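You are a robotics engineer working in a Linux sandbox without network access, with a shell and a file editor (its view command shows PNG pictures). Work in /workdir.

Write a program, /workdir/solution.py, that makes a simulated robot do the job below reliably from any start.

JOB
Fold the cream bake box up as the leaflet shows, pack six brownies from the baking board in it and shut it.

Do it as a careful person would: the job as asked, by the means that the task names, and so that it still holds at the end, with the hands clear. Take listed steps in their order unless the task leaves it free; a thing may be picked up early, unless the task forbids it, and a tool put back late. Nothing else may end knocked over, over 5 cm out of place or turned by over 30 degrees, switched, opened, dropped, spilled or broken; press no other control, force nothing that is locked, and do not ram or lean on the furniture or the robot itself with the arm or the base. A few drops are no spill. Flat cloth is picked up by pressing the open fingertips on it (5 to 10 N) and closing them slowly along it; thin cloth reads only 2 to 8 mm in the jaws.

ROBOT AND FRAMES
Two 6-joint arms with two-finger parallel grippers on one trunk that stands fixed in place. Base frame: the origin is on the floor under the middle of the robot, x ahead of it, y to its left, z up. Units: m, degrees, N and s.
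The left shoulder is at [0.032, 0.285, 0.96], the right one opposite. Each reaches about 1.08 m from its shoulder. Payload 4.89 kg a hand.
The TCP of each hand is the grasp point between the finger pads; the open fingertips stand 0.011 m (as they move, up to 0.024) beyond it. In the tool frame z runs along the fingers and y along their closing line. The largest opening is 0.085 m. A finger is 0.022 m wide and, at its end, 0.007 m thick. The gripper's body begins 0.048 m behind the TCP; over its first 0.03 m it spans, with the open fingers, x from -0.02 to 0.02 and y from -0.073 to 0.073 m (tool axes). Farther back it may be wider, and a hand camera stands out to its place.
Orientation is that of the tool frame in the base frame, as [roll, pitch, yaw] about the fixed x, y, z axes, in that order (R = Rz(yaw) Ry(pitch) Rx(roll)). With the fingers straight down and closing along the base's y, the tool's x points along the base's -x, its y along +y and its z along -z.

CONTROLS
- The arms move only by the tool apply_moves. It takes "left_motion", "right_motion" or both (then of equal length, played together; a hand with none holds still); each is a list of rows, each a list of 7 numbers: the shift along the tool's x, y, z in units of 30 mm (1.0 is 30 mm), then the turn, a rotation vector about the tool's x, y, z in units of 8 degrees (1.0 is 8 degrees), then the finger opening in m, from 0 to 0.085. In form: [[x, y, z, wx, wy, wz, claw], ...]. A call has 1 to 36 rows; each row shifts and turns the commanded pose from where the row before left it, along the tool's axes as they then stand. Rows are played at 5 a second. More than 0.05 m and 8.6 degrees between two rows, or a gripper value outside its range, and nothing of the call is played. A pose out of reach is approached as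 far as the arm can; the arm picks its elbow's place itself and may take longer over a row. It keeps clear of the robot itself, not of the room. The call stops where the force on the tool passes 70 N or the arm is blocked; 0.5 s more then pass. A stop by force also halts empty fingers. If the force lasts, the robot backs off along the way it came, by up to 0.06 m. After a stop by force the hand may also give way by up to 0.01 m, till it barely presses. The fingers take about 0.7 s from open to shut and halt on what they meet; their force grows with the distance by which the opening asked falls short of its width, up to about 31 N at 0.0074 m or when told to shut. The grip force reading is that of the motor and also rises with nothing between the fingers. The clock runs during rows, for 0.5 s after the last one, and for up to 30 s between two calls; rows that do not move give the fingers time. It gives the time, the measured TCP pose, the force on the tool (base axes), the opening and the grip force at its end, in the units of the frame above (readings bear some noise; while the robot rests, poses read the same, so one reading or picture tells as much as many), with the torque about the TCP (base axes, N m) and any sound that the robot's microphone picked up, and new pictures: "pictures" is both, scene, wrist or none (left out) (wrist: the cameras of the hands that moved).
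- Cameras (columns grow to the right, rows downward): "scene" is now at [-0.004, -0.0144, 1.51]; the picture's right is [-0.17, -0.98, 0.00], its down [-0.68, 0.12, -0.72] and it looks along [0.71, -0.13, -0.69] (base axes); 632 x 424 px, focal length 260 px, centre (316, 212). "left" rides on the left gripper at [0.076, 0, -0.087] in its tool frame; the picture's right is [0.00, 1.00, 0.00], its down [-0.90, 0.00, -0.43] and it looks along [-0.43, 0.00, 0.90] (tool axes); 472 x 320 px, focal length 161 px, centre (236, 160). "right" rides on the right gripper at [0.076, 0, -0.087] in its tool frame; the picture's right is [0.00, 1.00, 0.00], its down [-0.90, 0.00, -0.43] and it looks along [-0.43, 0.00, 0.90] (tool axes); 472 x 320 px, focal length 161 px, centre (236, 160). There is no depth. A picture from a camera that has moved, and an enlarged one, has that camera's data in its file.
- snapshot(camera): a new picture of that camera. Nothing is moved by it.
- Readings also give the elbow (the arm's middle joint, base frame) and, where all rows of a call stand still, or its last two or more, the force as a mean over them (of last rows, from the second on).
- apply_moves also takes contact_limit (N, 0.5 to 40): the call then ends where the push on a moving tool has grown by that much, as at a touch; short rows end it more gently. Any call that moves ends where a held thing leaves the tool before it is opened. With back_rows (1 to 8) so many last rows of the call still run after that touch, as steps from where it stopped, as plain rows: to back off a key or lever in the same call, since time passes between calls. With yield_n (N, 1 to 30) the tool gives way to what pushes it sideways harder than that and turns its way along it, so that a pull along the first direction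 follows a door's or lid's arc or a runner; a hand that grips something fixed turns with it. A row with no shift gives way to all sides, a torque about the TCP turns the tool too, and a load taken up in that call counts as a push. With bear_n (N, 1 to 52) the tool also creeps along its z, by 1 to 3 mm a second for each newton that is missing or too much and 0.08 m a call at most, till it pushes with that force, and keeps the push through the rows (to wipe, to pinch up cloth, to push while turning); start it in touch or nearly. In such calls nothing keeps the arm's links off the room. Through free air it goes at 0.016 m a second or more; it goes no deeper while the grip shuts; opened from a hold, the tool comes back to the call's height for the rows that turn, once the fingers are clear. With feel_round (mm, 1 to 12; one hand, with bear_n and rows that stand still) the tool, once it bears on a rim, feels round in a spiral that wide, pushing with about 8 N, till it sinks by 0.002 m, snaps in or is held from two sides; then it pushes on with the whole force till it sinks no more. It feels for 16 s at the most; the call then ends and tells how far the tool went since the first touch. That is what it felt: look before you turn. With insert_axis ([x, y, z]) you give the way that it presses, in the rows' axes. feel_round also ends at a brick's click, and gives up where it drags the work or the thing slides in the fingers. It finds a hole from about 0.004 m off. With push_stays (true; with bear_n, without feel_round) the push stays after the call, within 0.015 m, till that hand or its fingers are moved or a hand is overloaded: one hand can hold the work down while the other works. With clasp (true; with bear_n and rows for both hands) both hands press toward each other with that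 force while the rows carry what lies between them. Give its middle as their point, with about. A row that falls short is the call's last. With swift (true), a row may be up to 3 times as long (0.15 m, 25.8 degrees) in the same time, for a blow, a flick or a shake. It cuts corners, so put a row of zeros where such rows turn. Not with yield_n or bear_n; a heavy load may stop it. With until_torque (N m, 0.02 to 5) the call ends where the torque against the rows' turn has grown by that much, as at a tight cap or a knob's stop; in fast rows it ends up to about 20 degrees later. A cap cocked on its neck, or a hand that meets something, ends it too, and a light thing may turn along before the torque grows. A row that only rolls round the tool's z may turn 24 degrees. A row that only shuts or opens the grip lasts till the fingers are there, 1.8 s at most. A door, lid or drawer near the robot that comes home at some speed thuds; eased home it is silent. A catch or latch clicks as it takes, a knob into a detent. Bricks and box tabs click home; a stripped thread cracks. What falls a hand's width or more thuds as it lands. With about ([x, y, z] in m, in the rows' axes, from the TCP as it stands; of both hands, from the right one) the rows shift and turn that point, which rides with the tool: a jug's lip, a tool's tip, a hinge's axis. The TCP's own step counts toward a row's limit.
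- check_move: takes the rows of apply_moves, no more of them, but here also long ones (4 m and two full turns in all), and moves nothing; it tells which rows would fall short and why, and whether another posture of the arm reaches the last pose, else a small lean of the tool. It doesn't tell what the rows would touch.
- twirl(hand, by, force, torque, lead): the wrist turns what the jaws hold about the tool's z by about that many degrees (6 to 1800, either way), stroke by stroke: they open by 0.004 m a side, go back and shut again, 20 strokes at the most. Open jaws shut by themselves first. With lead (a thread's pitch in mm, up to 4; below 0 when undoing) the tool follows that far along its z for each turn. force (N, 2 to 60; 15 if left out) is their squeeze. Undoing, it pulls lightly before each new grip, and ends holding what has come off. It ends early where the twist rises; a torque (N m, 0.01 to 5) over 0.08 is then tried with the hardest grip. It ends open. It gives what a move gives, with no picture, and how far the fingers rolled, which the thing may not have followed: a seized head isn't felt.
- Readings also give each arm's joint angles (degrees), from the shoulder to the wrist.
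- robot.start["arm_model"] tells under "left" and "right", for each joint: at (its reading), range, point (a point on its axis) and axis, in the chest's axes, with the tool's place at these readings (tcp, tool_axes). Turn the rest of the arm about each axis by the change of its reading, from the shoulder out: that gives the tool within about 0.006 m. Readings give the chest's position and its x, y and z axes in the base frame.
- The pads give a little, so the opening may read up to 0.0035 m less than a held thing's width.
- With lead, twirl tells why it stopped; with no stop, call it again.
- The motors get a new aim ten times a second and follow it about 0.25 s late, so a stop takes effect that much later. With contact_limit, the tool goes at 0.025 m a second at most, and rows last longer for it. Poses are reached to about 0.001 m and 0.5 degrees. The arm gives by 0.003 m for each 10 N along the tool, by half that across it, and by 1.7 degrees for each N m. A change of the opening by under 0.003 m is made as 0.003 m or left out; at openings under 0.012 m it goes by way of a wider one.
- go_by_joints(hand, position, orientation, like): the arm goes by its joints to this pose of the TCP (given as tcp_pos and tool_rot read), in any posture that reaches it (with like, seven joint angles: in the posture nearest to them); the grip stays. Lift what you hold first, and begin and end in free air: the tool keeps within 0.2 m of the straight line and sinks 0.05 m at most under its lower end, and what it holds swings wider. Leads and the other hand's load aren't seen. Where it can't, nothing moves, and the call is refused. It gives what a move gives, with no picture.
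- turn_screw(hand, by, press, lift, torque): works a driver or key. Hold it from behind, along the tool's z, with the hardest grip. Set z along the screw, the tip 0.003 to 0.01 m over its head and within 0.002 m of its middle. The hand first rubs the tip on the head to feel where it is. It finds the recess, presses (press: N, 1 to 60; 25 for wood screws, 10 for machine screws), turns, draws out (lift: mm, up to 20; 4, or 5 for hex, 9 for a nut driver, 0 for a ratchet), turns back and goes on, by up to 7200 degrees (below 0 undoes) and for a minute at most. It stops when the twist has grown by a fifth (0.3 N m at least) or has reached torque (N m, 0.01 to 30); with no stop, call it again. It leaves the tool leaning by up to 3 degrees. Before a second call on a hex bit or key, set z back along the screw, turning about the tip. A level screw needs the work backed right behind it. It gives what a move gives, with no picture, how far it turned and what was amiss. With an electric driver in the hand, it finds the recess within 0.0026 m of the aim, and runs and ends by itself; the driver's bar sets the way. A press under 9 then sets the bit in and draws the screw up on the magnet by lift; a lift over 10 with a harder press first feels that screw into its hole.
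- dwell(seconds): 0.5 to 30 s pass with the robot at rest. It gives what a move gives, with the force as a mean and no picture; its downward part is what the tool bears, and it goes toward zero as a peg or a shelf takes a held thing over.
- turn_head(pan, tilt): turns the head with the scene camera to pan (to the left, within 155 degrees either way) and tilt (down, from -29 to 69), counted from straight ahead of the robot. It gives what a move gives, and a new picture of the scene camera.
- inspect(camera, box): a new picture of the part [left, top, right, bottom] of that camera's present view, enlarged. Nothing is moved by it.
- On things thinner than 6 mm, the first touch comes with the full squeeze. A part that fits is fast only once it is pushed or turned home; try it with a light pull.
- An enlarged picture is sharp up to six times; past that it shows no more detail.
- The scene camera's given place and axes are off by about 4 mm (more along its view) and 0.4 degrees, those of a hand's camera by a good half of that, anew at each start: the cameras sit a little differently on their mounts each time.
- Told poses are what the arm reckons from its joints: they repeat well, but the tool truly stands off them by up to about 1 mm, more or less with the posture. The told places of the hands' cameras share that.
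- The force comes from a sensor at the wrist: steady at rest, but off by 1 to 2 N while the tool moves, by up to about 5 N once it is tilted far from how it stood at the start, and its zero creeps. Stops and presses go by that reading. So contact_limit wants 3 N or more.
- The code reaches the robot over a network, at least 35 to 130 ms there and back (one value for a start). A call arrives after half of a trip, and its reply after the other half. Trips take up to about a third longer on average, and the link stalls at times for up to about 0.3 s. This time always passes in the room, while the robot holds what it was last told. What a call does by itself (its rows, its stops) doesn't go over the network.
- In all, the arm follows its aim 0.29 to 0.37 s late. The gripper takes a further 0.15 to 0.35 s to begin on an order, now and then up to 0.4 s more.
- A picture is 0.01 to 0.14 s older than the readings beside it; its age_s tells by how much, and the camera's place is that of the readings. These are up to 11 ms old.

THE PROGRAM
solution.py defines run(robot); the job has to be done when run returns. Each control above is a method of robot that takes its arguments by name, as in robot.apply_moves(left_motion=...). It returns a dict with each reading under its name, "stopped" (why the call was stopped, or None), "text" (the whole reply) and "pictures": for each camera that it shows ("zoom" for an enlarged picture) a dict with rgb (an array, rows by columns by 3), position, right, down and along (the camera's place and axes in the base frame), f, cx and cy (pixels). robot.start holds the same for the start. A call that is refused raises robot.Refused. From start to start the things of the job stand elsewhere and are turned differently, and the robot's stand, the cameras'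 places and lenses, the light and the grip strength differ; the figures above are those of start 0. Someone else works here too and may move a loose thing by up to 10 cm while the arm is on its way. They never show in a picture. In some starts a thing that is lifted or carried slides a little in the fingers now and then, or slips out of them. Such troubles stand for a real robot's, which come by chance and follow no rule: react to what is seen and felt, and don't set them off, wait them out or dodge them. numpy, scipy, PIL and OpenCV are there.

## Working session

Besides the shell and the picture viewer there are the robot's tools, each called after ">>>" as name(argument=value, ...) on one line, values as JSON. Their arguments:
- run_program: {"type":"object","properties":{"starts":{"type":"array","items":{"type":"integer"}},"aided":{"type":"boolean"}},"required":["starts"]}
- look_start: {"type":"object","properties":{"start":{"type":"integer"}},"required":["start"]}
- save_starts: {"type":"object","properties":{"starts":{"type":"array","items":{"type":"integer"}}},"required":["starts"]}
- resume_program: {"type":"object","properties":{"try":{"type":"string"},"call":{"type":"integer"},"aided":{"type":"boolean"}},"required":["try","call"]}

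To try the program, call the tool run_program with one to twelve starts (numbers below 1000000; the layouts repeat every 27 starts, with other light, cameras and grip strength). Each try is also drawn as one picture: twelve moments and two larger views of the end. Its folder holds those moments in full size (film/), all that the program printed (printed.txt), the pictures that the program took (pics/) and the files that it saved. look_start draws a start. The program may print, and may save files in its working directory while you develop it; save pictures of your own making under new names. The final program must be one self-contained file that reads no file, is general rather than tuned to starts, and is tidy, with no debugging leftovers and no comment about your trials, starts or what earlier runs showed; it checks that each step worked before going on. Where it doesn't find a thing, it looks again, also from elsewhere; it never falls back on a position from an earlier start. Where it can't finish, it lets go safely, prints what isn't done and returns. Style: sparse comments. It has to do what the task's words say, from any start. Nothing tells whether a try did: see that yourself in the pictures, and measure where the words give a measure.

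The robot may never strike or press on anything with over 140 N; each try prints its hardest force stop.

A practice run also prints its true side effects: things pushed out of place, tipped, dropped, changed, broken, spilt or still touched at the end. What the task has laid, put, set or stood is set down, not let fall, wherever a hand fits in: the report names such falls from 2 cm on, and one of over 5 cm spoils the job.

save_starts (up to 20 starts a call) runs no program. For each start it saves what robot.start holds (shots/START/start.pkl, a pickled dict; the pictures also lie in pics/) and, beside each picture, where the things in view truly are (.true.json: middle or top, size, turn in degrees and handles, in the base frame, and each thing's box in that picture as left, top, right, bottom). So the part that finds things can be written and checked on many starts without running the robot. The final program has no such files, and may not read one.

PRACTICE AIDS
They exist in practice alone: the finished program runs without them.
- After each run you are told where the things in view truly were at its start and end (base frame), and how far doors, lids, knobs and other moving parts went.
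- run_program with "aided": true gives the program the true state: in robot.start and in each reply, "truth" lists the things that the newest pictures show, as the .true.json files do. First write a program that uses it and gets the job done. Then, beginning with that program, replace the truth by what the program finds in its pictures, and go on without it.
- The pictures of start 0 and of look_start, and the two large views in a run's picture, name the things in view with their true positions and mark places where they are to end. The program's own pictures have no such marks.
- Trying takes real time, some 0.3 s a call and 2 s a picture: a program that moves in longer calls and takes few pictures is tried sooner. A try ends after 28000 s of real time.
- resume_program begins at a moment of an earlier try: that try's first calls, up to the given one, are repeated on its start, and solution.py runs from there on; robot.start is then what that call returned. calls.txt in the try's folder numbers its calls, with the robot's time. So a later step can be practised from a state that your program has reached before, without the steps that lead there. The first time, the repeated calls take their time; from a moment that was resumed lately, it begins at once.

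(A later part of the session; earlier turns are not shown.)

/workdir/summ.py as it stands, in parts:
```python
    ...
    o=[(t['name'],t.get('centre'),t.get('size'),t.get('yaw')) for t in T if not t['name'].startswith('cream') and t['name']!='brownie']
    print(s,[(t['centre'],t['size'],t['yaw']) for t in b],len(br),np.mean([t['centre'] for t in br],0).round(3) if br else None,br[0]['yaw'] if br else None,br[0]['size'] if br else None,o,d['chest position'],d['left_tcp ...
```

View /workdir/pics/m0.png

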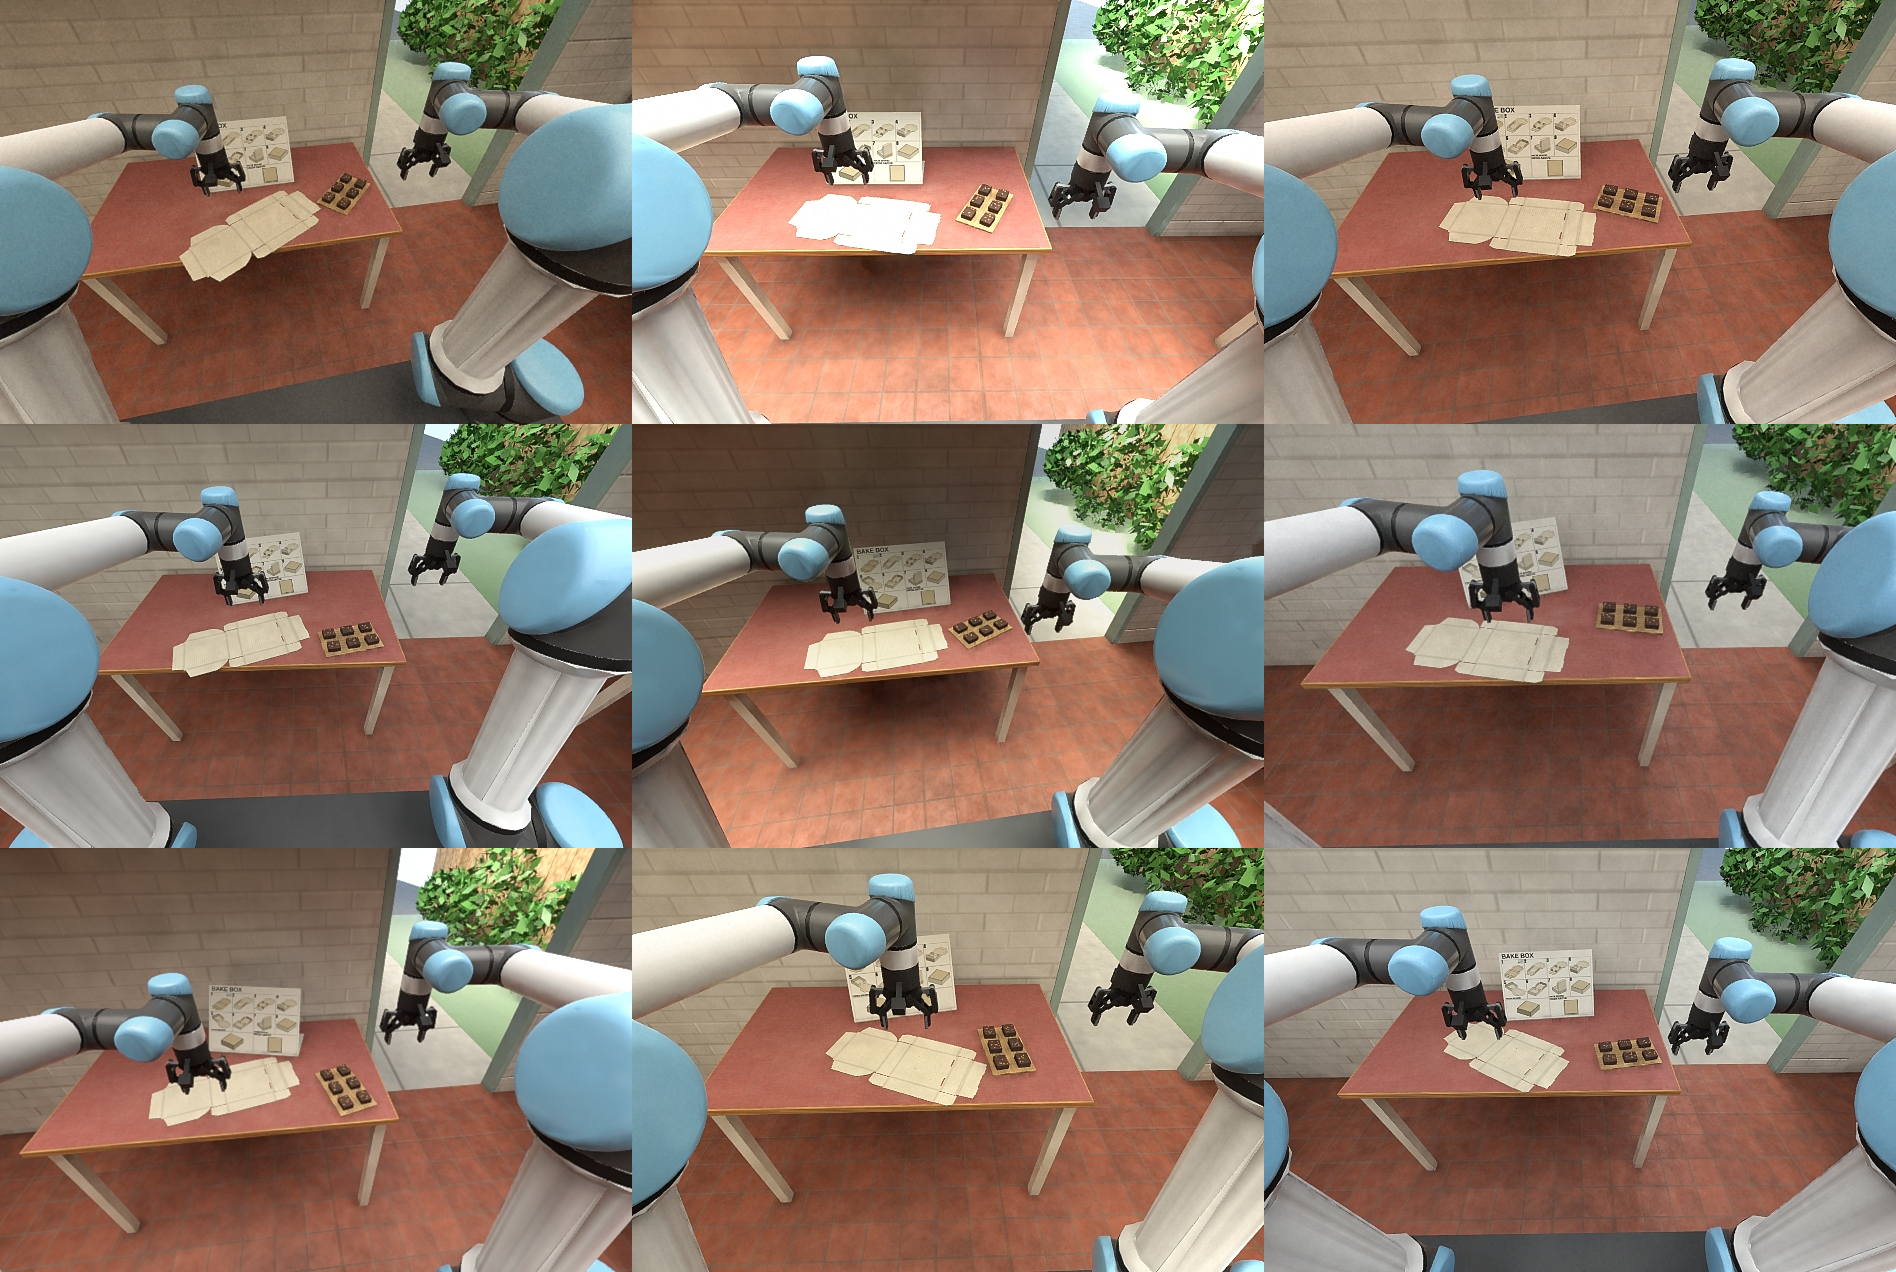

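```bash
cd /workdir; cat > lib0.py <<'E'
import numpy as np
from scipy.spatial.transform import Rotation as Rot
def Rof(rpy): return Rot.from_euler('xyz', rpy, degrees=True).as_matrix()
def rows_between(p0,R0,p1,R1,claw,step=0.04,ang=8):
    rv=Rot.from_matrix(R0.T@R1).as_rotvec()
    n=max(1,int(np.ceil(max(np.linalg.norm(p1-p0)/step,np.degrees(np.linalg.norm(rv))/ang))))
    rows=[];R=R0
    for i in range(n):
        rows.append([*(R.T@(p1-p0)/n/0.03),*(np.degrees(rv)/n/8),claw]); R=R@Rot.from_rotvec(rv/n).as_matrix()
    return [[float(v) for v in r] for r in rows]
E
cat lib0.py > solution.py; cat >> solution.py <<'E'
def run(robot):
    s=robot.start
    for t in s['truth']['things'] if isinstance(s['truth'],dict) else s['truth']: print(t)
    p=np.array(s['left_tcp_pos']);R=Rof(s['left_tool_rot'])
    p1=np.array([0.6,0.55,1.05])
    r=robot.apply_moves(left_motion=rows_between(p,R,p1,R,0.085),pictures='scene')
    print(r['text'])
    for t in r['truth']['things'] if isinstance(r['truth'],dict) else r['truth']: print(t)
    r=robot.inspect(camera='scene',box=[210,112,330,192])
    print(r['text'], r['pictures']['zoom']['rgb'].shape)
    r=robot.inspect(camera='scene',box=[165,170,325,277])
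    p2=np.array([0.82,0.17,0.98]); R2=Rot.from_euler('y',25,degrees=True).as_matrix()@R
    r=robot.apply_moves(left_motion=rows_between(p1,R,p2,R2,0.085),pictures='wrist')
    for t in r['truth']['things'] if isinstance(r['truth'],dict) else r['truth']: print(t)
    r=robot.inspect(camera='left',box=[90,60,380,260])
    print(r['text'], r['pictures']['zoom']['rgb'].shape)
    r=robot.inspect(camera='left',box=[90,90,240,230])
    r=robot.inspect(camera='left',box=[220,90,370,230])
    p3=np.array([0.93,0.1,0.98]); R3=Rot.from_euler('y',-30,degrees=True).as_matrix()@R
    r=robot.apply_moves(left_motion=rows_between(p2,R2,p3,R3,0.085),pictures='both')
    r=robot.inspect(camera='left',box=[100,60,372,240])
E
```

```text
(no output)
```

>>> run_program(starts=[4], aided=true)

```text
start 4: the program ran to its end; ended at 9 s after 9 calls; force stops 0; side effects: none; picture: runs/003_start4/film.png
truly, at the start (base frame, m): cream bake box middle [0.842, 0.088, 0.741], turned 6.0 degrees; brownie middle [0.815, -0.22, 0.761], turned 26.0 degrees; cream bake box inside top [0.842, 0.089, 0.743], turned 6.0 degrees; brownie middle [0.92, -0.261, 0.761], turned 24.0 degrees; brownie middle [0.851, -0.295, 0.761], turned 26.0 degrees; brownie middle [0.883, -0.187, 0.761], turned 29.0 degrees; brownie middle [0.888, -0.369, 0.761], turned 26.0 degrees; brownie middle [0.956, -0.336, 0.761], turned 21.0 degrees; cream bake box left back ear middle [0.718, 0.191, 0.741], turned to 0.0 degrees (shut 90.0, open 0.0); cream bake box left side middle [0.731, 0.075, 0.741], turned to 0.0 degrees (shut 90.0, open 0.0); cream bake box left lid wing middle [0.715, 0.307, 0.741], turned to 0.0 degrees (shut 90.0, open 0.0); cream bake box back wall middle [0.829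, 0.204, 0.741], turned to -0.0 degrees (shut 90.0, open 0.0); cream bake box lid middle [0.817, 0.315, 0.741], turned to 0.0 degrees (shut 90.0, open 0.0); cream bake box left front ear middle [0.744, -0.042, 0.741], turned to -0.0 degrees (shut 90.0, open 0.0); cream bake box lid flap middle [0.804, 0.422, 0.741], turned to 0.0 degrees (shut 90.0, open 0.0); baking board middle [0.885, -0.278, 0.745], turned 26.0 degrees
truly, at the end (base frame, m): cream bake box middle [0.842, 0.088, 0.741], turned 6.0 degrees; brownie middle [0.815, -0.22, 0.761], turned 26.0 degrees; cream bake box inside top [0.842, 0.089, 0.743], turned 6.0 degrees; brownie middle [0.92, -0.261, 0.761], turned 24.0 degrees; brownie middle [0.851, -0.295, 0.761], turned 26.0 degrees; brownie middle [0.883, -0.187, 0.761], turned 29.0 degrees; brownie middle [0.888, -0.369, 0.761], turned 26.0 degrees; brownie middle [0.956, -0.336, 0.761], turned 21.0 degrees; cream bake box right side middle [0.954, 0.1, 0.741], turned to 0.0 degrees (shut 90.0, open 0.0); cream bake box right back ear middle [0.941, 0.216, 0.741], turned to 0.0 degrees (shut 90.0, open 0.0); cream bake box back wall middle [0.829, 0.204, 0.741], turned to -0.0 degrees (shut 90.0, open 0.0); cream bake box right front ear middle [0.967, -0.017, 0.741], turned to -0.0 degrees (shut 90.0, open 0.0); cream bake box front wall middle [0.856, -0.029, 0.741], turned to -0.0 degrees (shut 90.0, open 0.0); leaflet middle [1.169, 0.045, 0.873], turned -85.0 degrees; cream bake box left side middle [0.731, 0.075, 0.741], turned to 0.0 degrees (shut 90.0, open 0.0); cream bake box wall top middle [0.859, -0.058, 0.741], turned to -0.0 degrees (shut 90.0, open 0.0)
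truly, parts that move: cream bake box left back ear turns from 90 (shut) to 0 (open) degrees: 0 at the start, 0 to 0 on the way, 0 at the end; cream bake box left side turns from 90 (shut) to 0 (open) degrees: 0 at the start, 0 to 0 on the way, 0 at the end; cream bake box left lid wing turns from 90 (shut) to 0 (open) degrees: 0 at the start, 0 to 0 on the way, 0 at the end; cream bake box back wall turns from 90 (shut) to 0 (open) degrees: -0 at the start, -0 to -0 on the way, -0 at the end; cream bake box lid turns from 90 (shut) to 0 (open) degrees: 0 at the start, 0 to 0 on the way, 0 at the end; cream bake box left front ear turns from 90 (shut) to 0 (open) degrees: -0 at the start, -0 to -0 on the way, -0 at the end; cream bake box lid flap turns from 90 (shut) to 0 (open) degrees: 0 at the start, 0 to 0 on the way, 0 at the end; cream bake box right back ear turns from 90 (shut) to 0 (open) degrees: 0 at the start, 0 to 0 on the way, 0 at the end
.75, 0.773]}
{'name': 'cream bake box inside', 'top': [0.842, 0.089, 0.743], 'size': [0.146, 0.146], 'yaw': 6.0}
{'name': 'brownie', 'centre': [0.92, -0.261, 0.761], 'size': [0.043, 0.052, 0.023], 'yaw': 24.0, 'tilt': 0, 'foot_top_z': [0.75, 0.773]}
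{'name': 'brownie', 'centre': [0.851, -0.295, 0.761], 'size': [0.043, 0.052, 0.023], 'yaw': 26.0, 'tilt': 0, 'foot_top_z': [0.75, 0.773]}
{'name': 'brownie', 'centre': [0.883, -0.187, 0.761], 'size': [0.043, 0.052, 0.023], 'yaw': 29.0, 'tilt': 0, 'foot_top_z': [0.75, 0.773]}
{'name': 'brownie', 'centre': [0.888, -0.369, 0.761], 'size': [0.043, 0.052, 0.023], 'yaw': 26.0, 'tilt': 0, 'foot_top_z': [0.75, 0.773]}
{'name': 'brownie', 'centre': [0.956, -0.336, 0.761], 'size': [0.043, 0.052, 0.023], 'yaw': 21.0, 'tilt': 0, 'foot_top_z': [0.75, 0.773]}
{'name': 'cream bake box back wall', 'centre': [0.829, 0.204, 0.741], 'moves': 'turns', 'axis': [0.99, 0.11, 0.0], 'pivot': [0.832, 0.179, 0.741], 'now': -0.0, 'shut_open': [90.0, 0.0]}
{'name': 'cream bake box left back ear', 'centre': [0.718, 0.191, 0.741], 'handles': [[0.726, 0.214, 0.741]], 'moves': 'turns', 'axis': [0.99, 0.11, 0.0], 'pivot': [0.72, 0.163, 0.741], 'now': 0.0, 'shut_open': [90.0, 0.0]}
{'name': 'cream bake box lid', 'centre': [0.817, 0.315, 0.741], 'moves': 'turns', 'axis': [0.99, 0.11, 0.0], 'pivot': [0.826, 0.229, 0.741], 'now': 0.0, 'shut_open': [90.0, 0.0]}
{'name': 'cream bake box right back ear', 'centre': [0.941, 0.216, 0.741], 'handles': [[0.934, 0.238, 0.741]], 'moves': 'turns', 'axis': [0.99, 0.11, 0.0], 'pivot': [0.944, 0.188, 0.741], 'now': 0.0, 'shut_open': [90.0, 0.0]}
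{'name': 'cream bake box left side', 'centre': [0.731, 0.075, 0.741], 'moves': 'turns', 'axis': [-0.11, 0.99, 0.0], 'pivot': [0.756, 0.078, 0.741], 'now': 0.0, 'shut_open': [90.0, 0.0]}
{'name': 'cream bake box left lid wing', 'centre': [0.715, 0.307, 0.741], 'handles': [[0.699, 0.317, 0.741]], 'moves': 'turns', 'axis': [-0.11, 0.99, 0.0], 'pivot': [0.735, 0.306, 0.741], 'now': 0.0, 'shut_open': [90.0, 0.0]}
{'name': 'cream bake box right lid wing', 'centre': [0.917, 0.33, 0.741], 'handles': [[0.931, 0.344, 0.741]], 'moves': 'turns', 'axis': [0.11, -0.99, 0.0], 'pivot': [0.898, 0.325, 0.741], 'now': 0.0, 'shut_open': [90.0, 0.0]}
{'name': 'cream bake box right side', 'centre': [0.954, 0.1, 0.741], 'moves': 'turns', 'axis': [0.11, -0.99, 0.0], 'pivot': [0.928, 0.097, 0.741], 'now': 0.0, 'shut_open': [90.0, 0.0]}
1.60 times; it has an f, cx and cy of its own (320, 472, 3)
```

```bash
cd /workdir; ls runs runs/003_start4 runs/003_start4/*/; cat runs/003_start4/calls.txt | cut -c1-200; python3 - <<'E'
from PIL import Image
import glob
fs=sorted(glob.glob('/workdir/runs/003_start4/pics/*.png'))
for f in fs: print(f,Image.open(f).size)
fs=[f for f in fs if '000_' not in f]
W=Image.new('RGB',(640*3,430*((len(fs)+2)//3)))
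for i,f in enumerate(fs):
    W.paste(Image.open(f),(640*(i%3),430*(i//3)))
W.save('/workdir/pics/m1.png')
E
```

```text
runs:
003_start4

runs/003_start4:
calls.txt
film
film.png
pics
printed.txt
solution.py

runs/003_start4/film/:
00_0s.png
01_0s.png
02_3s.png
03_3s.png
04_3s.png
05_3s.png
06_9s.png
07_9s.png
08_9s.png
09_9s.png
10_9s.png
11_9s.png

runs/003_start4/pics/:
000_left.json
000_left.png
000_right.json
000_right.png
000_scene.json
000_scene.png
001_scene.json
001_scene.png
002_zoom.json
002_zoom.png
003_zoom.json
003_zoom.png
004_left.json
004_left.png
005_zoom.json
005_zoom.png
006_zoom.json
006_zoom.png
007_zoom.json
007_zoom.png
008_left.json
008_left.png
008_scene.json
008_scene.png
009_zoom.json
009_zoom.png
1 2.8 s apply_moves
2 2.9 s inspect
3 3.1 s inspect
4 6.3 s apply_moves
5 6.4 s inspect
6 6.6 s inspect
7 6.7 s inspect
8 8.9 s apply_moves
9 9.1 s inspect
/workdir/runs/003_start4/pics/000_left.png (472, 320)
/workdir/runs/003_start4/pics/000_right.png (472, 320)
/workdir/runs/003_start4/pics/000_scene.png (632, 424)
/workdir/runs/003_start4/pics/001_scene.png (632, 424)
/workdir/runs/003_start4/pics/002_zoom.png (632, 424)
/workdir/runs/003_start4/pics/003_zoom.png (632, 424)
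/workdir/runs/003_start4/pics/004_left.png (472, 320)
/workdir/runs/003_start4/pics/005_zoom.png (472, 320)
/workdir/runs/003_start4/pics/006_zoom.png (472, 320)
/workdir/runs/003_start4/pics/007_zoom.png (472, 320)
/workdir/runs/003_start4/pics/008_left.png (472, 320)
/workdir/runs/003_start4/pics/008_scene.png (632, 424)
/workdir/runs/003_start4/pics/009_zoom.png (472, 320)
```

View /workdir/pics/m1.png

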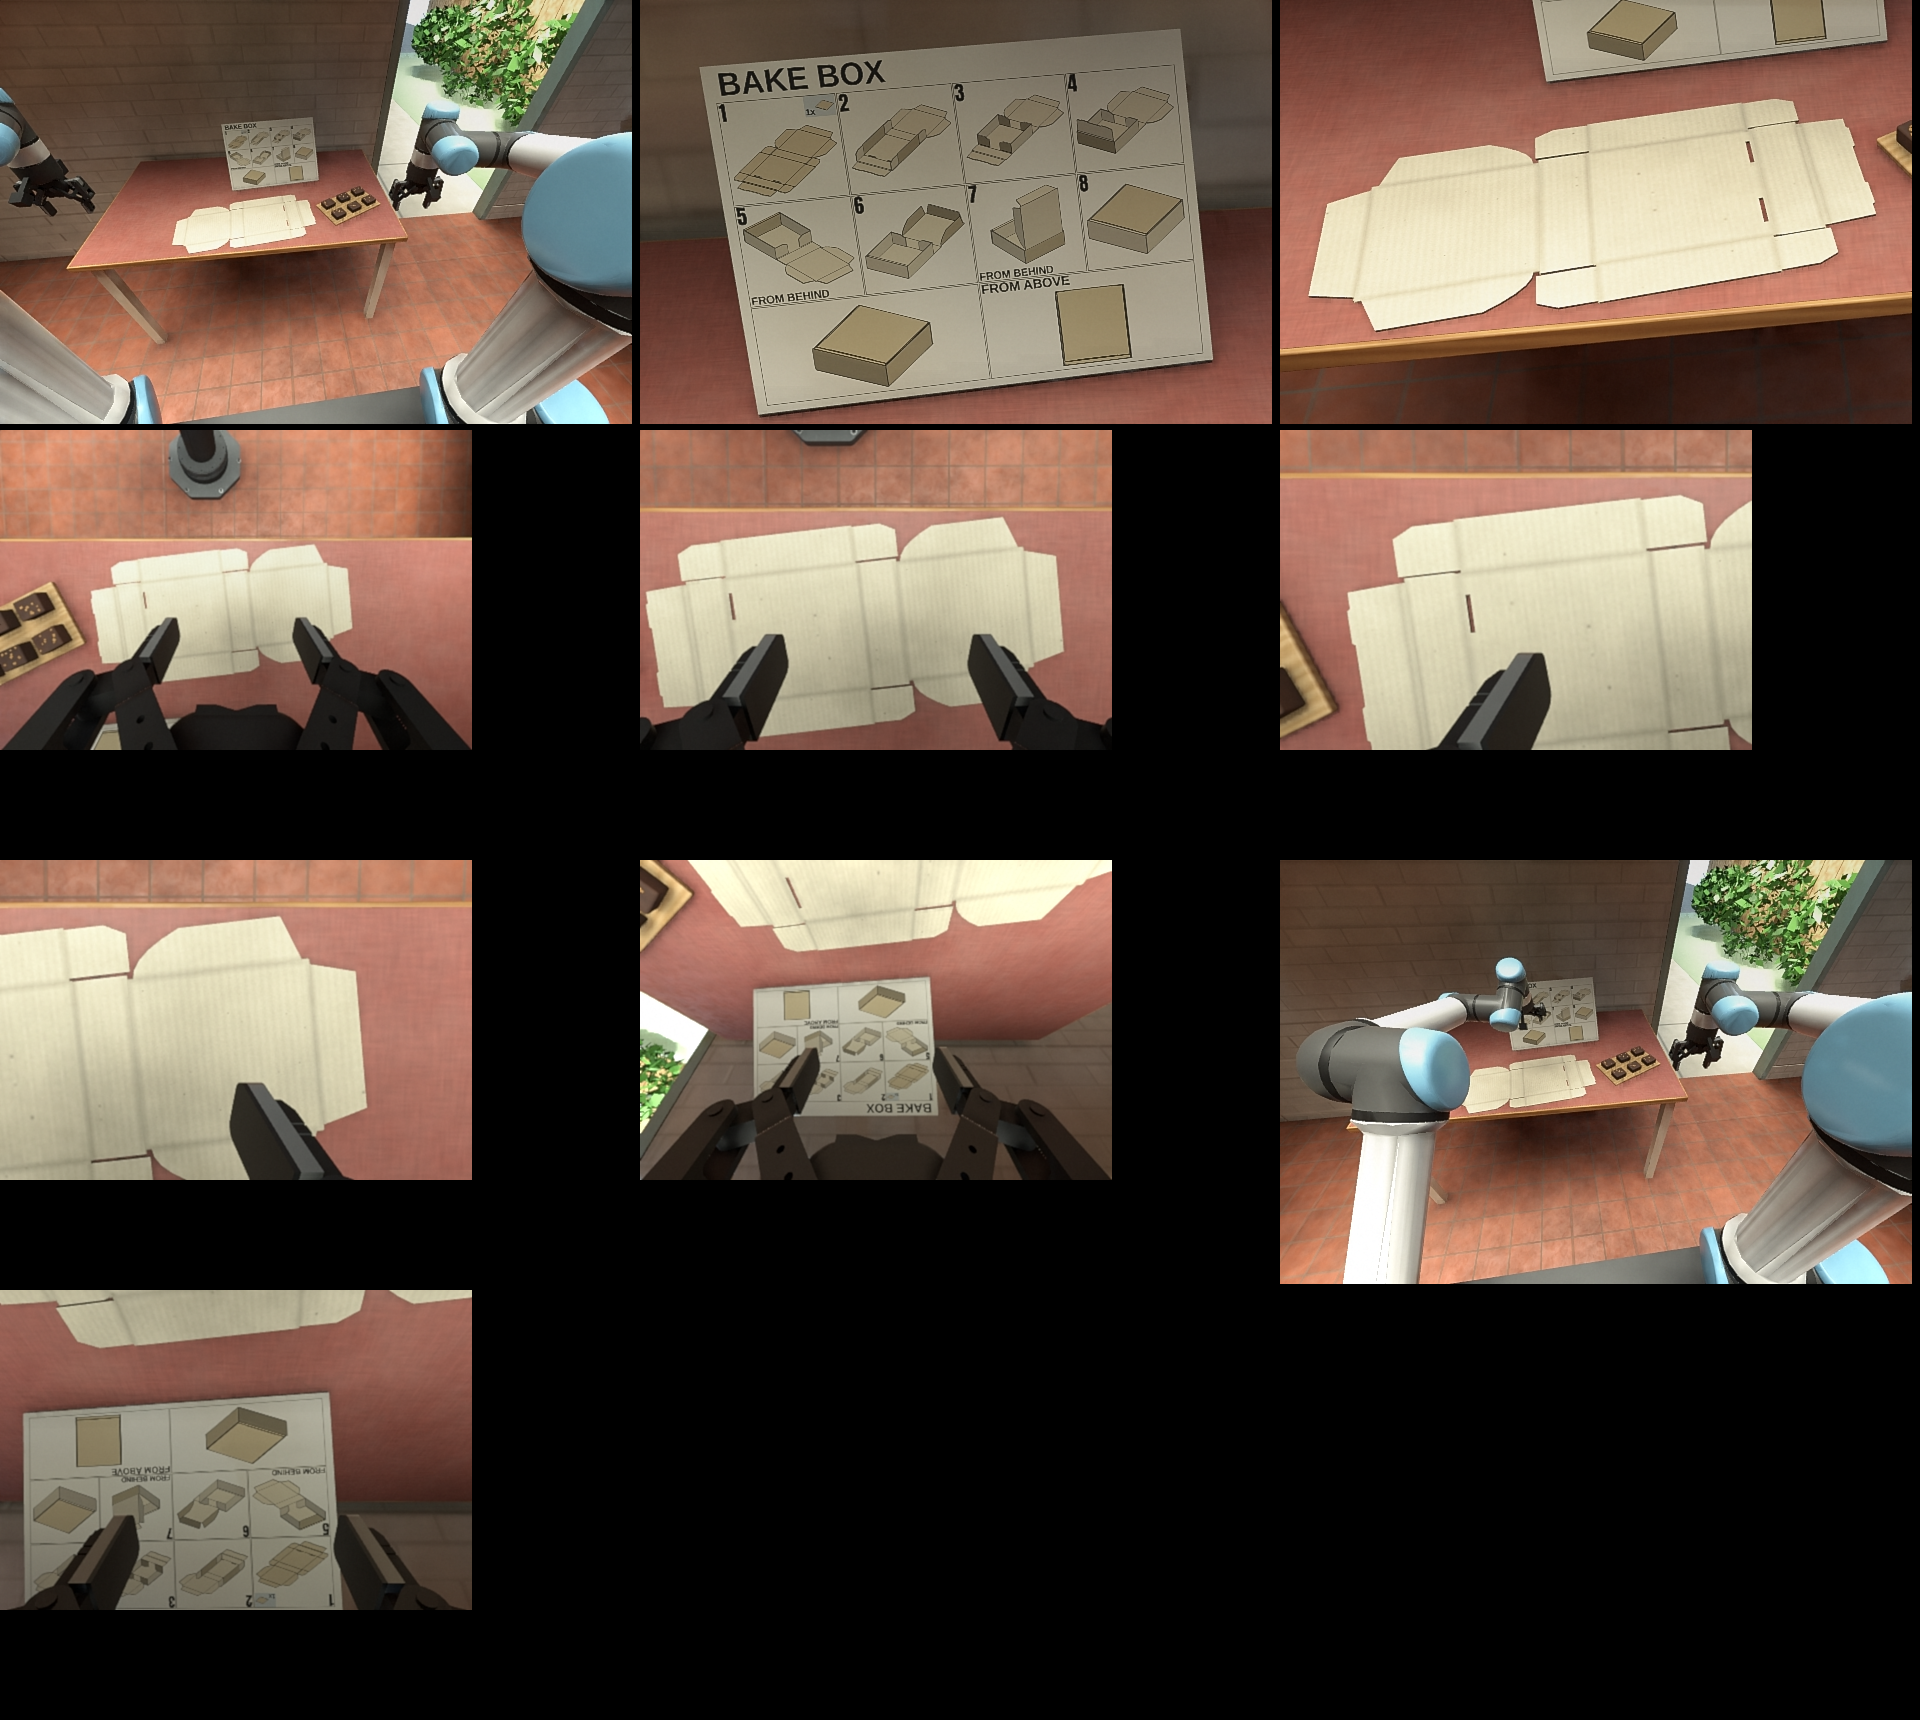

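```bash
cd /workdir
cat lib0.py > solution.py; cat >> solution.py <<'E'
def run(robot):
    s=robot.start
    p=np.array(s['left_tcp_pos']);R=Rof(s['left_tool_rot'])
    def go(p1,R1,claw=0.085,pic='wrist'):
        nonlocal p,R
        r=robot.apply_moves(left_motion=rows_between(p,R,np.array(p1),R1,claw),pictures=pic); p=np.array(p1);R=R1
        for t in r.get('truth',[]):
            if t['name']!='brownie': print(t)
        return r
    R0=R
    Ry=lambda a: Rot.from_euler('y',a,degrees=True).as_matrix()@R0
    for y in (-0.06,0.1,0.25,0.4):
        go([0.93,y,0.93],Ry(25))
        robot.inspect(camera='left',box=[176,40,296,130])
        robot.inspect(camera='left',box=[176,110,296,200])
        robot.inspect(camera='left',box=[176,170,296,260])
    go([1.02,0.045,1.05],Ry(-35))
    for x in (130,230):
        for y in (70,130):
            robot.inspect(camera='left',box=[x,y,x+112,y+76])
    go([0.6,0.0,1.1],R0,0.085,'scene')
    robot.inspect(camera='scene',box=[235,110,345,184])
    go([0.6,0.0,1.1],R0,0.0,'scene')
    robot.inspect(camera='scene',box=[235,110,345,184])
E
```

```text
(no output)
```

>>> run_program(starts=[4], aided=true)

```text
start 4: the program ran to its end; ended at 17 s after 25 calls; force stops 0; side effects: none; picture: runs/004_start4/film.png
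truly, at the start (base frame, m): cream bake box middle [0.842, 0.088, 0.741], turned 6.0 degrees; brownie middle [0.815, -0.22, 0.761], turned 26.0 degrees; cream bake box inside top [0.842, 0.089, 0.743], turned 6.0 degrees; brownie middle [0.92, -0.261, 0.761], turned 24.0 degrees; brownie middle [0.851, -0.295, 0.761], turned 26.0 degrees; brownie middle [0.883, -0.187, 0.761], turned 29.0 degrees; brownie middle [0.888, -0.369, 0.761], turned 26.0 degrees; brownie middle [0.956, -0.336, 0.761], turned 21.0 degrees; cream bake box left back ear middle [0.718, 0.191, 0.741], turned to 0.0 degrees (shut 90.0, open 0.0); cream bake box left side middle [0.731, 0.075, 0.741], turned to 0.0 degrees (shut 90.0, open 0.0); cream bake box left lid wing middle [0.715, 0.307, 0.741], turned to 0.0 degrees (shut 90.0, open 0.0); cream bake box back wall middle [0.829, 0.204, 0.741], turned to -0.0 degrees (shut 90.0, open 0.0); cream bake box lid middle [0.817, 0.315, 0.741], turned to 0.0 degrees (shut 90.0, open 0.0); cream bake box left front ear middle [0.744, -0.042, 0.741], turned to -0.0 degrees (shut 90.0, open 0.0); cream bake box lid flap middle [0.804, 0.422, 0.741], turned to 0.0 degrees (shut 90.0, open 0.0); baking board middle [0.885, -0.278, 0.745], turned 26.0 degrees
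truly, at the end (base frame, m): cream bake box middle [0.842, 0.088, 0.741], turned 6.0 degrees; brownie middle [0.815, -0.22, 0.761], turned 26.0 degrees; cream bake box inside top [0.842, 0.089, 0.743], turned 6.0 degrees; brownie middle [0.92, -0.261, 0.761], turned 24.0 degrees; brownie middle [0.851, -0.295, 0.761], turned 26.0 degrees; brownie middle [0.883, -0.187, 0.761], turned 29.0 degrees; brownie middle [0.888, -0.369, 0.761], turned 26.0 degrees; brownie middle [0.956, -0.336, 0.761], turned 21.0 degrees; baking board middle [0.885, -0.278, 0.745], turned 26.0 degrees; cream bake box left back ear middle [0.718, 0.191, 0.741], turned to 0.0 degrees (shut 90.0, open 0.0); cream bake box left side middle [0.731, 0.075, 0.741], turned to 0.0 degrees (shut 90.0, open 0.0)
truly, parts that move: cream bake box left back ear turns from 90 (shut) to 0 (open) degrees: 0 at the start, 0 to 0 on the way, 0 at the end; cream bake box left side turns from 90 (shut) to 0 (open) degrees: 0 at the start, 0 to 0 on the way, 0 at the end; cream bake box left lid wing turns from 90 (shut) to 0 (open) degrees: 0 at the start, 0 to 0 on the way, 0 at the end; cream bake box back wall turns from 90 (shut) to 0 (open) degrees: -0 at the start, -0 to -0 on the way, -0 at the end; cream bake box lid turns from 90 (shut) to 0 (open) degrees: 0 at the start, 0 to 0 on the way, 0 at the end; cream bake box left front ear turns from 90 (shut) to 0 (open) degrees: -0 at the start, -0 to -0 on the way, -0 at the end; cream bake box lid flap turns from 90 (shut) to 0 (open) degrees: 0 at the start, 0 to 0 on the way, 0 at the end; cream bake box front wall turns from 90 (shut) to 0 (open) degrees: -0 at the start, -0 to -0 on the way, -0 at the end
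26, 0.214, 0.741]], 'moves': 'turns', 'axis': [0.99, 0.11, 0.0], 'pivot': [0.72, 0.163, 0.741], 'now': 0.0, 'shut_open': [90.0, 0.0]}
{'name': 'cream bake box left side', 'centre': [0.731, 0.075, 0.741], 'moves': 'turns', 'axis': [-0.11, 0.99, 0.0], 'pivot': [0.756, 0.078, 0.741], 'now': 0.0, 'shut_open': [90.0, 0.0]}
{'name': 'cream bake box lid', 'centre': [0.817, 0.315, 0.741], 'moves': 'turns', 'axis': [0.99, 0.11, 0.0], 'pivot': [0.826, 0.229, 0.741], 'now': 0.0, 'shut_open': [90.0, 0.0]}
{'name': 'cream bake box front wall', 'centre': [0.856, -0.029, 0.741], 'moves': 'turns', 'axis': [-0.99, -0.11, 0.0], 'pivot': [0.853, -0.003, 0.741], 'now': -0.0, 'shut_open': [90.0, 0.0]}
{'name': 'cream bake box right lid wing', 'centre': [0.917, 0.33, 0.741], 'handles': [[0.931, 0.344, 0.741]], 'moves': 'turns', 'axis': [0.11, -0.99, 0.0], 'pivot': [0.898, 0.325, 0.741], 'now': 0.0, 'shut_open': [90.0, 0.0]}
{'name': 'cream bake box', 'centre': [0.842, 0.088, 0.741], 'size': [0.173, 0.183, 0.003], 'yaw': 6.0, 'tilt': 0, 'foot_top_z': [0.74, 0.743]}
{'name': 'cream bake box inside', 'top': [0.842, 0.089, 0.743], 'size': [0.146, 0.146], 'yaw': 6.0}
{'name': 'baking board', 'centre': [0.885, -0.278, 0.745], 'size': [0.15, 0.25, 0.01], 'yaw': 26.0, 'tilt': 0, 'foot_top_z': [0.74, 0.75]}
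{'name': 'cream bake box left back ear', 'centre': [0.718, 0.191, 0.741], 'handles': [[0.726, 0.214, 0.741]], 'moves': 'turns', 'axis': [0.99, 0.11, 0.0], 'pivot': [0.72, 0.163, 0.741], 'now': 0.0, 'shut_open': [90.0, 0.0]}
{'name': 'cream bake box left side', 'centre': [0.731, 0.075, 0.741], 'moves': 'turns', 'axis': [-0.11, 0.99, 0.0], 'pivot': [0.756, 0.078, 0.741], 'now': 0.0, 'shut_open': [90.0, 0.0]}
{'name': 'cream bake box', 'centre': [0.842, 0.088, 0.741], 'size': [0.173, 0.183, 0.003], 'yaw': 6.0, 'tilt': 0, 'foot_top_z': [0.74, 0.743]}
{'name': 'cream bake box inside', 'top': [0.842, 0.089, 0.743], 'size': [0.146, 0.146], 'yaw': 6.0}
{'name': 'baking board', 'centre': [0.885, -0.278, 0.745], 'size': [0.15, 0.25, 0.01], 'yaw': 26.0, 'tilt': 0, 'foot_top_z': [0.74, 0.75]}
{'name': 'cream bake box left back ear', 'centre': [0.718, 0.191, 0.741], 'handles': [[0.726, 0.214, 0.741]], 'moves': 'turns', 'axis': [0.99, 0.11, 0.0], 'pivot': [0.72, 0.163, 0.741], 'now': 0.0, 'shut_open': [90.0, 0.0]}
{'name': 'cream bake box left side', 'centre': [0.731, 0.075, 0.741], 'moves': 'turns', 'axis': [-0.11, 0.99, 0.0], 'pivot': [0.756, 0.078, 0.741], 'now': 0.0, 'shut_open': [90.0, 0.0]}
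```

```bash
cd /workdir; cat > mont.py <<'E'
#!/usr/bin/env python3
import sys,glob
from PIL import Image,ImageDraw
out=sys.argv[1]; cols=int(sys.argv[2]); fs=sys.argv[3:]
ims=[Image.open(f).convert('RGB') for f in fs]
w=max(i.width for i in ims);h=max(i.height for i in ims)
W=Image.new('RGB',(w*cols,h*((len(fs)+cols-1)//cols)))
d=ImageDraw.Draw(W)
for i,(f,im) in enumerate(zip(fs,ims)):
    W.paste(im,(w*(i%cols),h*(i//cols))); d.text((w*(i%cols)+3,h*(i//cols)+3),f.split('/')[-1][:-4],fill=(0,255,255))
W.save(out)
E
D=$(ls -d runs/* | tail -1); ls $D/pics | grep png | tr '\n' ' '; python3 mont.py pics/m2.png 3 $D/pics/01[89]_zoom.png $D/pics/02*_zoom.png
```

```text
000_left.png 000_right.png 000_scene.png 001_left.png 002_zoom.png 003_zoom.png 004_zoom.png 005_left.png 006_zoom.png 007_zoom.png 008_zoom.png 009_left.png 011_zoom.png 012_zoom.png 013_zoom.png 014_left.png 015_zoom.png 016_zoom.png 017_zoom.png 018_left.png 020_zoom.png 021_zoom.png 022_zoom.png 023_zoom.png 024_scene.png 025_zoom.png 026_scene.png 027_zoom.png Traceback (most recent call last):
  File "/workdir/mont.py", line 5, in <module>
    ims=[Image.open(f).convert('RGB') for f in fs]
         ~~~~~~~~~~^^^
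    fp = builtins.open(filename, "rb")
FileNotFoundError: [Errno 2] No such file or directory: 'runs/004_start4/pics/01[89]_zoom.png'
```

View /workdir/pics/m2.png

```text
The path /workdir/pics/m2.png does not exist. Please provide a valid path.
```

```bash
cd /workdir; D=runs/004_start4; python3 mont.py pics/m2.png 3 $D/pics/02*_zoom.png
cat > geo.py <<'E'
import json,glob,numpy as np,collections,ast
acc=collections.defaultdict(list)
for s in range(27):
    seen={}
    for f in sorted(glob.glob(f'shots/{s}/pics/*.true.json')):
        for t in json.load(open(f))['things']: seen[t['name']]=t
    b=seen['cream bake box']; c=np.array(b['centre'][:2])
    pts=[np.array(seen[n][k][:2])-c for n in seen if n[15:] in('lid','lid flap','back wall','front wall','inner wall','wall top') for k in('centre','pivot')]
    pts=np.array(pts+[np.zeros(2)]); m=pts.mean(0); u=np.linalg.svd(pts-m)[2][0]; u*=np.sign(u[1])
    ex=np.array([u[1],-u[0]]); c=c+ex*(m@ex)
    if s==4: print(c,np.degrees(np.arctan2(ex[1],ex[0])))
    if 'leaflet' in seen: print(s,seen['leaflet'])
    for n,t in seen.items():
        if 'pivot' in t:
            for k in('centre','pivot','handles'):
                if k in t:
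                    v=np.array(t[k]).ravel()[:2]-c; acc[n,k].append([v@ex,v@u])
for k in sorted(acc): print(k,(np.mean(acc[k],0)*1000).round(1),(np.std(acc[k],0)*1000).round(1),len(acc[k]))
E
python3 geo.py
cat > ortho.py <<'E'
import json,numpy as np,cv2,sys,glob
def load(f):
    c=json.load(open(f[:-4]+'.json')); c['rgb']=cv2.imread(f); return c
def proj(c,P):
    d=P-np.array(c['position']); z=d@np.array(c['along'])
    return c['cx']+c['f']*(d@np.array(c['right']))/z, c['cy']+c['f']*(d@np.array(c['down']))/z
if __name__=='__main__':
    a=np.radians(6.4); c0=np.array([0.8424,0.0877,0.743]); ex=np.array([np.cos(a),np.sin(a),0]); ey=np.array([-np.sin(a),np.cos(a),0])
    S=3
    Y,X=np.meshgrid(np.arange(-220,380,1/S),np.arange(-150,150,1/S))
    P=c0+X[...,None]*ex/1000+Y[...,None]*ey/1000
    out=np.zeros(X.shape+(3,),np.uint8)
    for f in ['runs/003_start4/pics/003_zoom.png']+[f'runs/004_start4/pics/{i:03d}_zoom.png' for i in (15,16,11,12,6,7,2,3)]:
        c=load(f);u,v=proj(c,P); h,w=c['rgb'].shape[:2]
        m=(u>1)&(v>1)&(u<w-2)&(v<h-2)
        out[m]=cv2.remap(c['rgb'],u.astype('f')-.5,v.astype('f')-.5,cv2.INTER_CUBIC)[m]
    for y in range(-200,380,50): cv2.line(out,((y+220)*S,0),((y+220)*S,20),(0,0,0)); cv2.putText(out,str(y),((y+220)*S+2,30),0,.5,(0,0,0))
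    for x in range(-100,150,50): cv2.line(out,(0,(x+150)*S),(20,(x+150)*S),(0,0,0)); cv2.putText(out,str(x),(2,(x+150)*S-3),0,.5,(0,0,0))
    cv2.imwrite('pics/ortho.png',out)
E
python3 ortho.py
```

```text
[0.84212176 0.08801374] 6.436760012781641
('cream bake box back wall', 'centre') [  0.  117.3] [0.2 0.4] 22
('cream bake box back wall', 'pivot') [ 0.1 91.5] [0.3 0.4] 22
('cream bake box front wall', 'centre') [-1.000e-01 -1.172e+02] [0.3 0.4] 20
('cream bake box front wall', 'pivot') [  0.  -91.5] [0.2 0.4] 20
('cream bake box inner wall', 'centre') [ 1.000e-01 -1.745e+02] [0.2 0.3] 10
('cream bake box inner wall', 'handles') [ 1.000e-01 -1.917e+02] [0.2 0.2] 10
('cream bake box inner wall', 'pivot') [-1.000e-01 -1.494e+02] [0.3 0.3] 10
('cream bake box left back ear', 'centre') [-111.9  116.8] [0.4 0.3] 27
('cream bake box left back ear', 'handles') [-101.8  138.8] [0.5 0.3] 27
('cream bake box left back ear', 'pivot') [-112.8   88.1] [0.4 0.4] 27
('cream bake box left front ear', 'centre') [-112.  -117.4] [0.3 0.5] 24
('cream bake box left front ear', 'handles') [-101.8 -140.1] [0.4 0.3] 24
('cream bake box left front ear', 'pivot') [-112.7  -88.1] [0.4 0.4] 24
('cream bake box left lid wing', 'centre') [-102.   232.7] [0.3 0.5] 20
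('cream bake box left lid wing', 'handles') [-116.9  244.5] [0.4 0.5] 20
('cream bake box left lid wing', 'pivot') [-82.1 229.5] [0.4 0.4] 20
('cream bake box left side', 'centre') [-112.2    0. ] [0.4 0.4] 27
('cream bake box left side', 'pivot') [-86.5  -0.1] [0.3 0.5] 27
('cream bake box lid', 'centre') [2.000e-01 2.292e+02] [0.2 0.4] 13
('cream bake box lid', 'pivot') [ -0.2 142.7] [0.2 0.5] 13
('cream bake box lid flap', 'centre') [-2.000e-01  3.365e+02] [0.1 0.3] 5
('cream bake box lid flap', 'handles') [ -0.  350.5] [0.2 0.4] 5
('cream bake box lid flap', 'pivot') [ -0.  315.3] [0.2 0.3] 5
('cream bake box right back ear', 'centre') [112.2 116.7] [0.1 0.4] 5
('cream bake box right back ear', 'handles') [107.8 138.5] [0.2 0.2] 5
('cream bake box right back ear', 'pivot') [112.7  88.4] [0.2 0.5] 5
('cream bake box right lid wing', 'centre') [101.9 232.5] [0.6 0. ] 3
('cream bake box right lid wing', 'handles') [117.1 244.6] [0.2 0.2] 3
('cream bake box right lid wing', 'pivot') [ 82.1 229.7] [0.2 0.1] 3
('cream bake box wall top', 'centre') [ 1.00e-01 -1.46e+02] [0.2 0.4] 16
('cream bake box wall top', 'pivot') [   0.  -142.4] [0.2 0.4] 16
```

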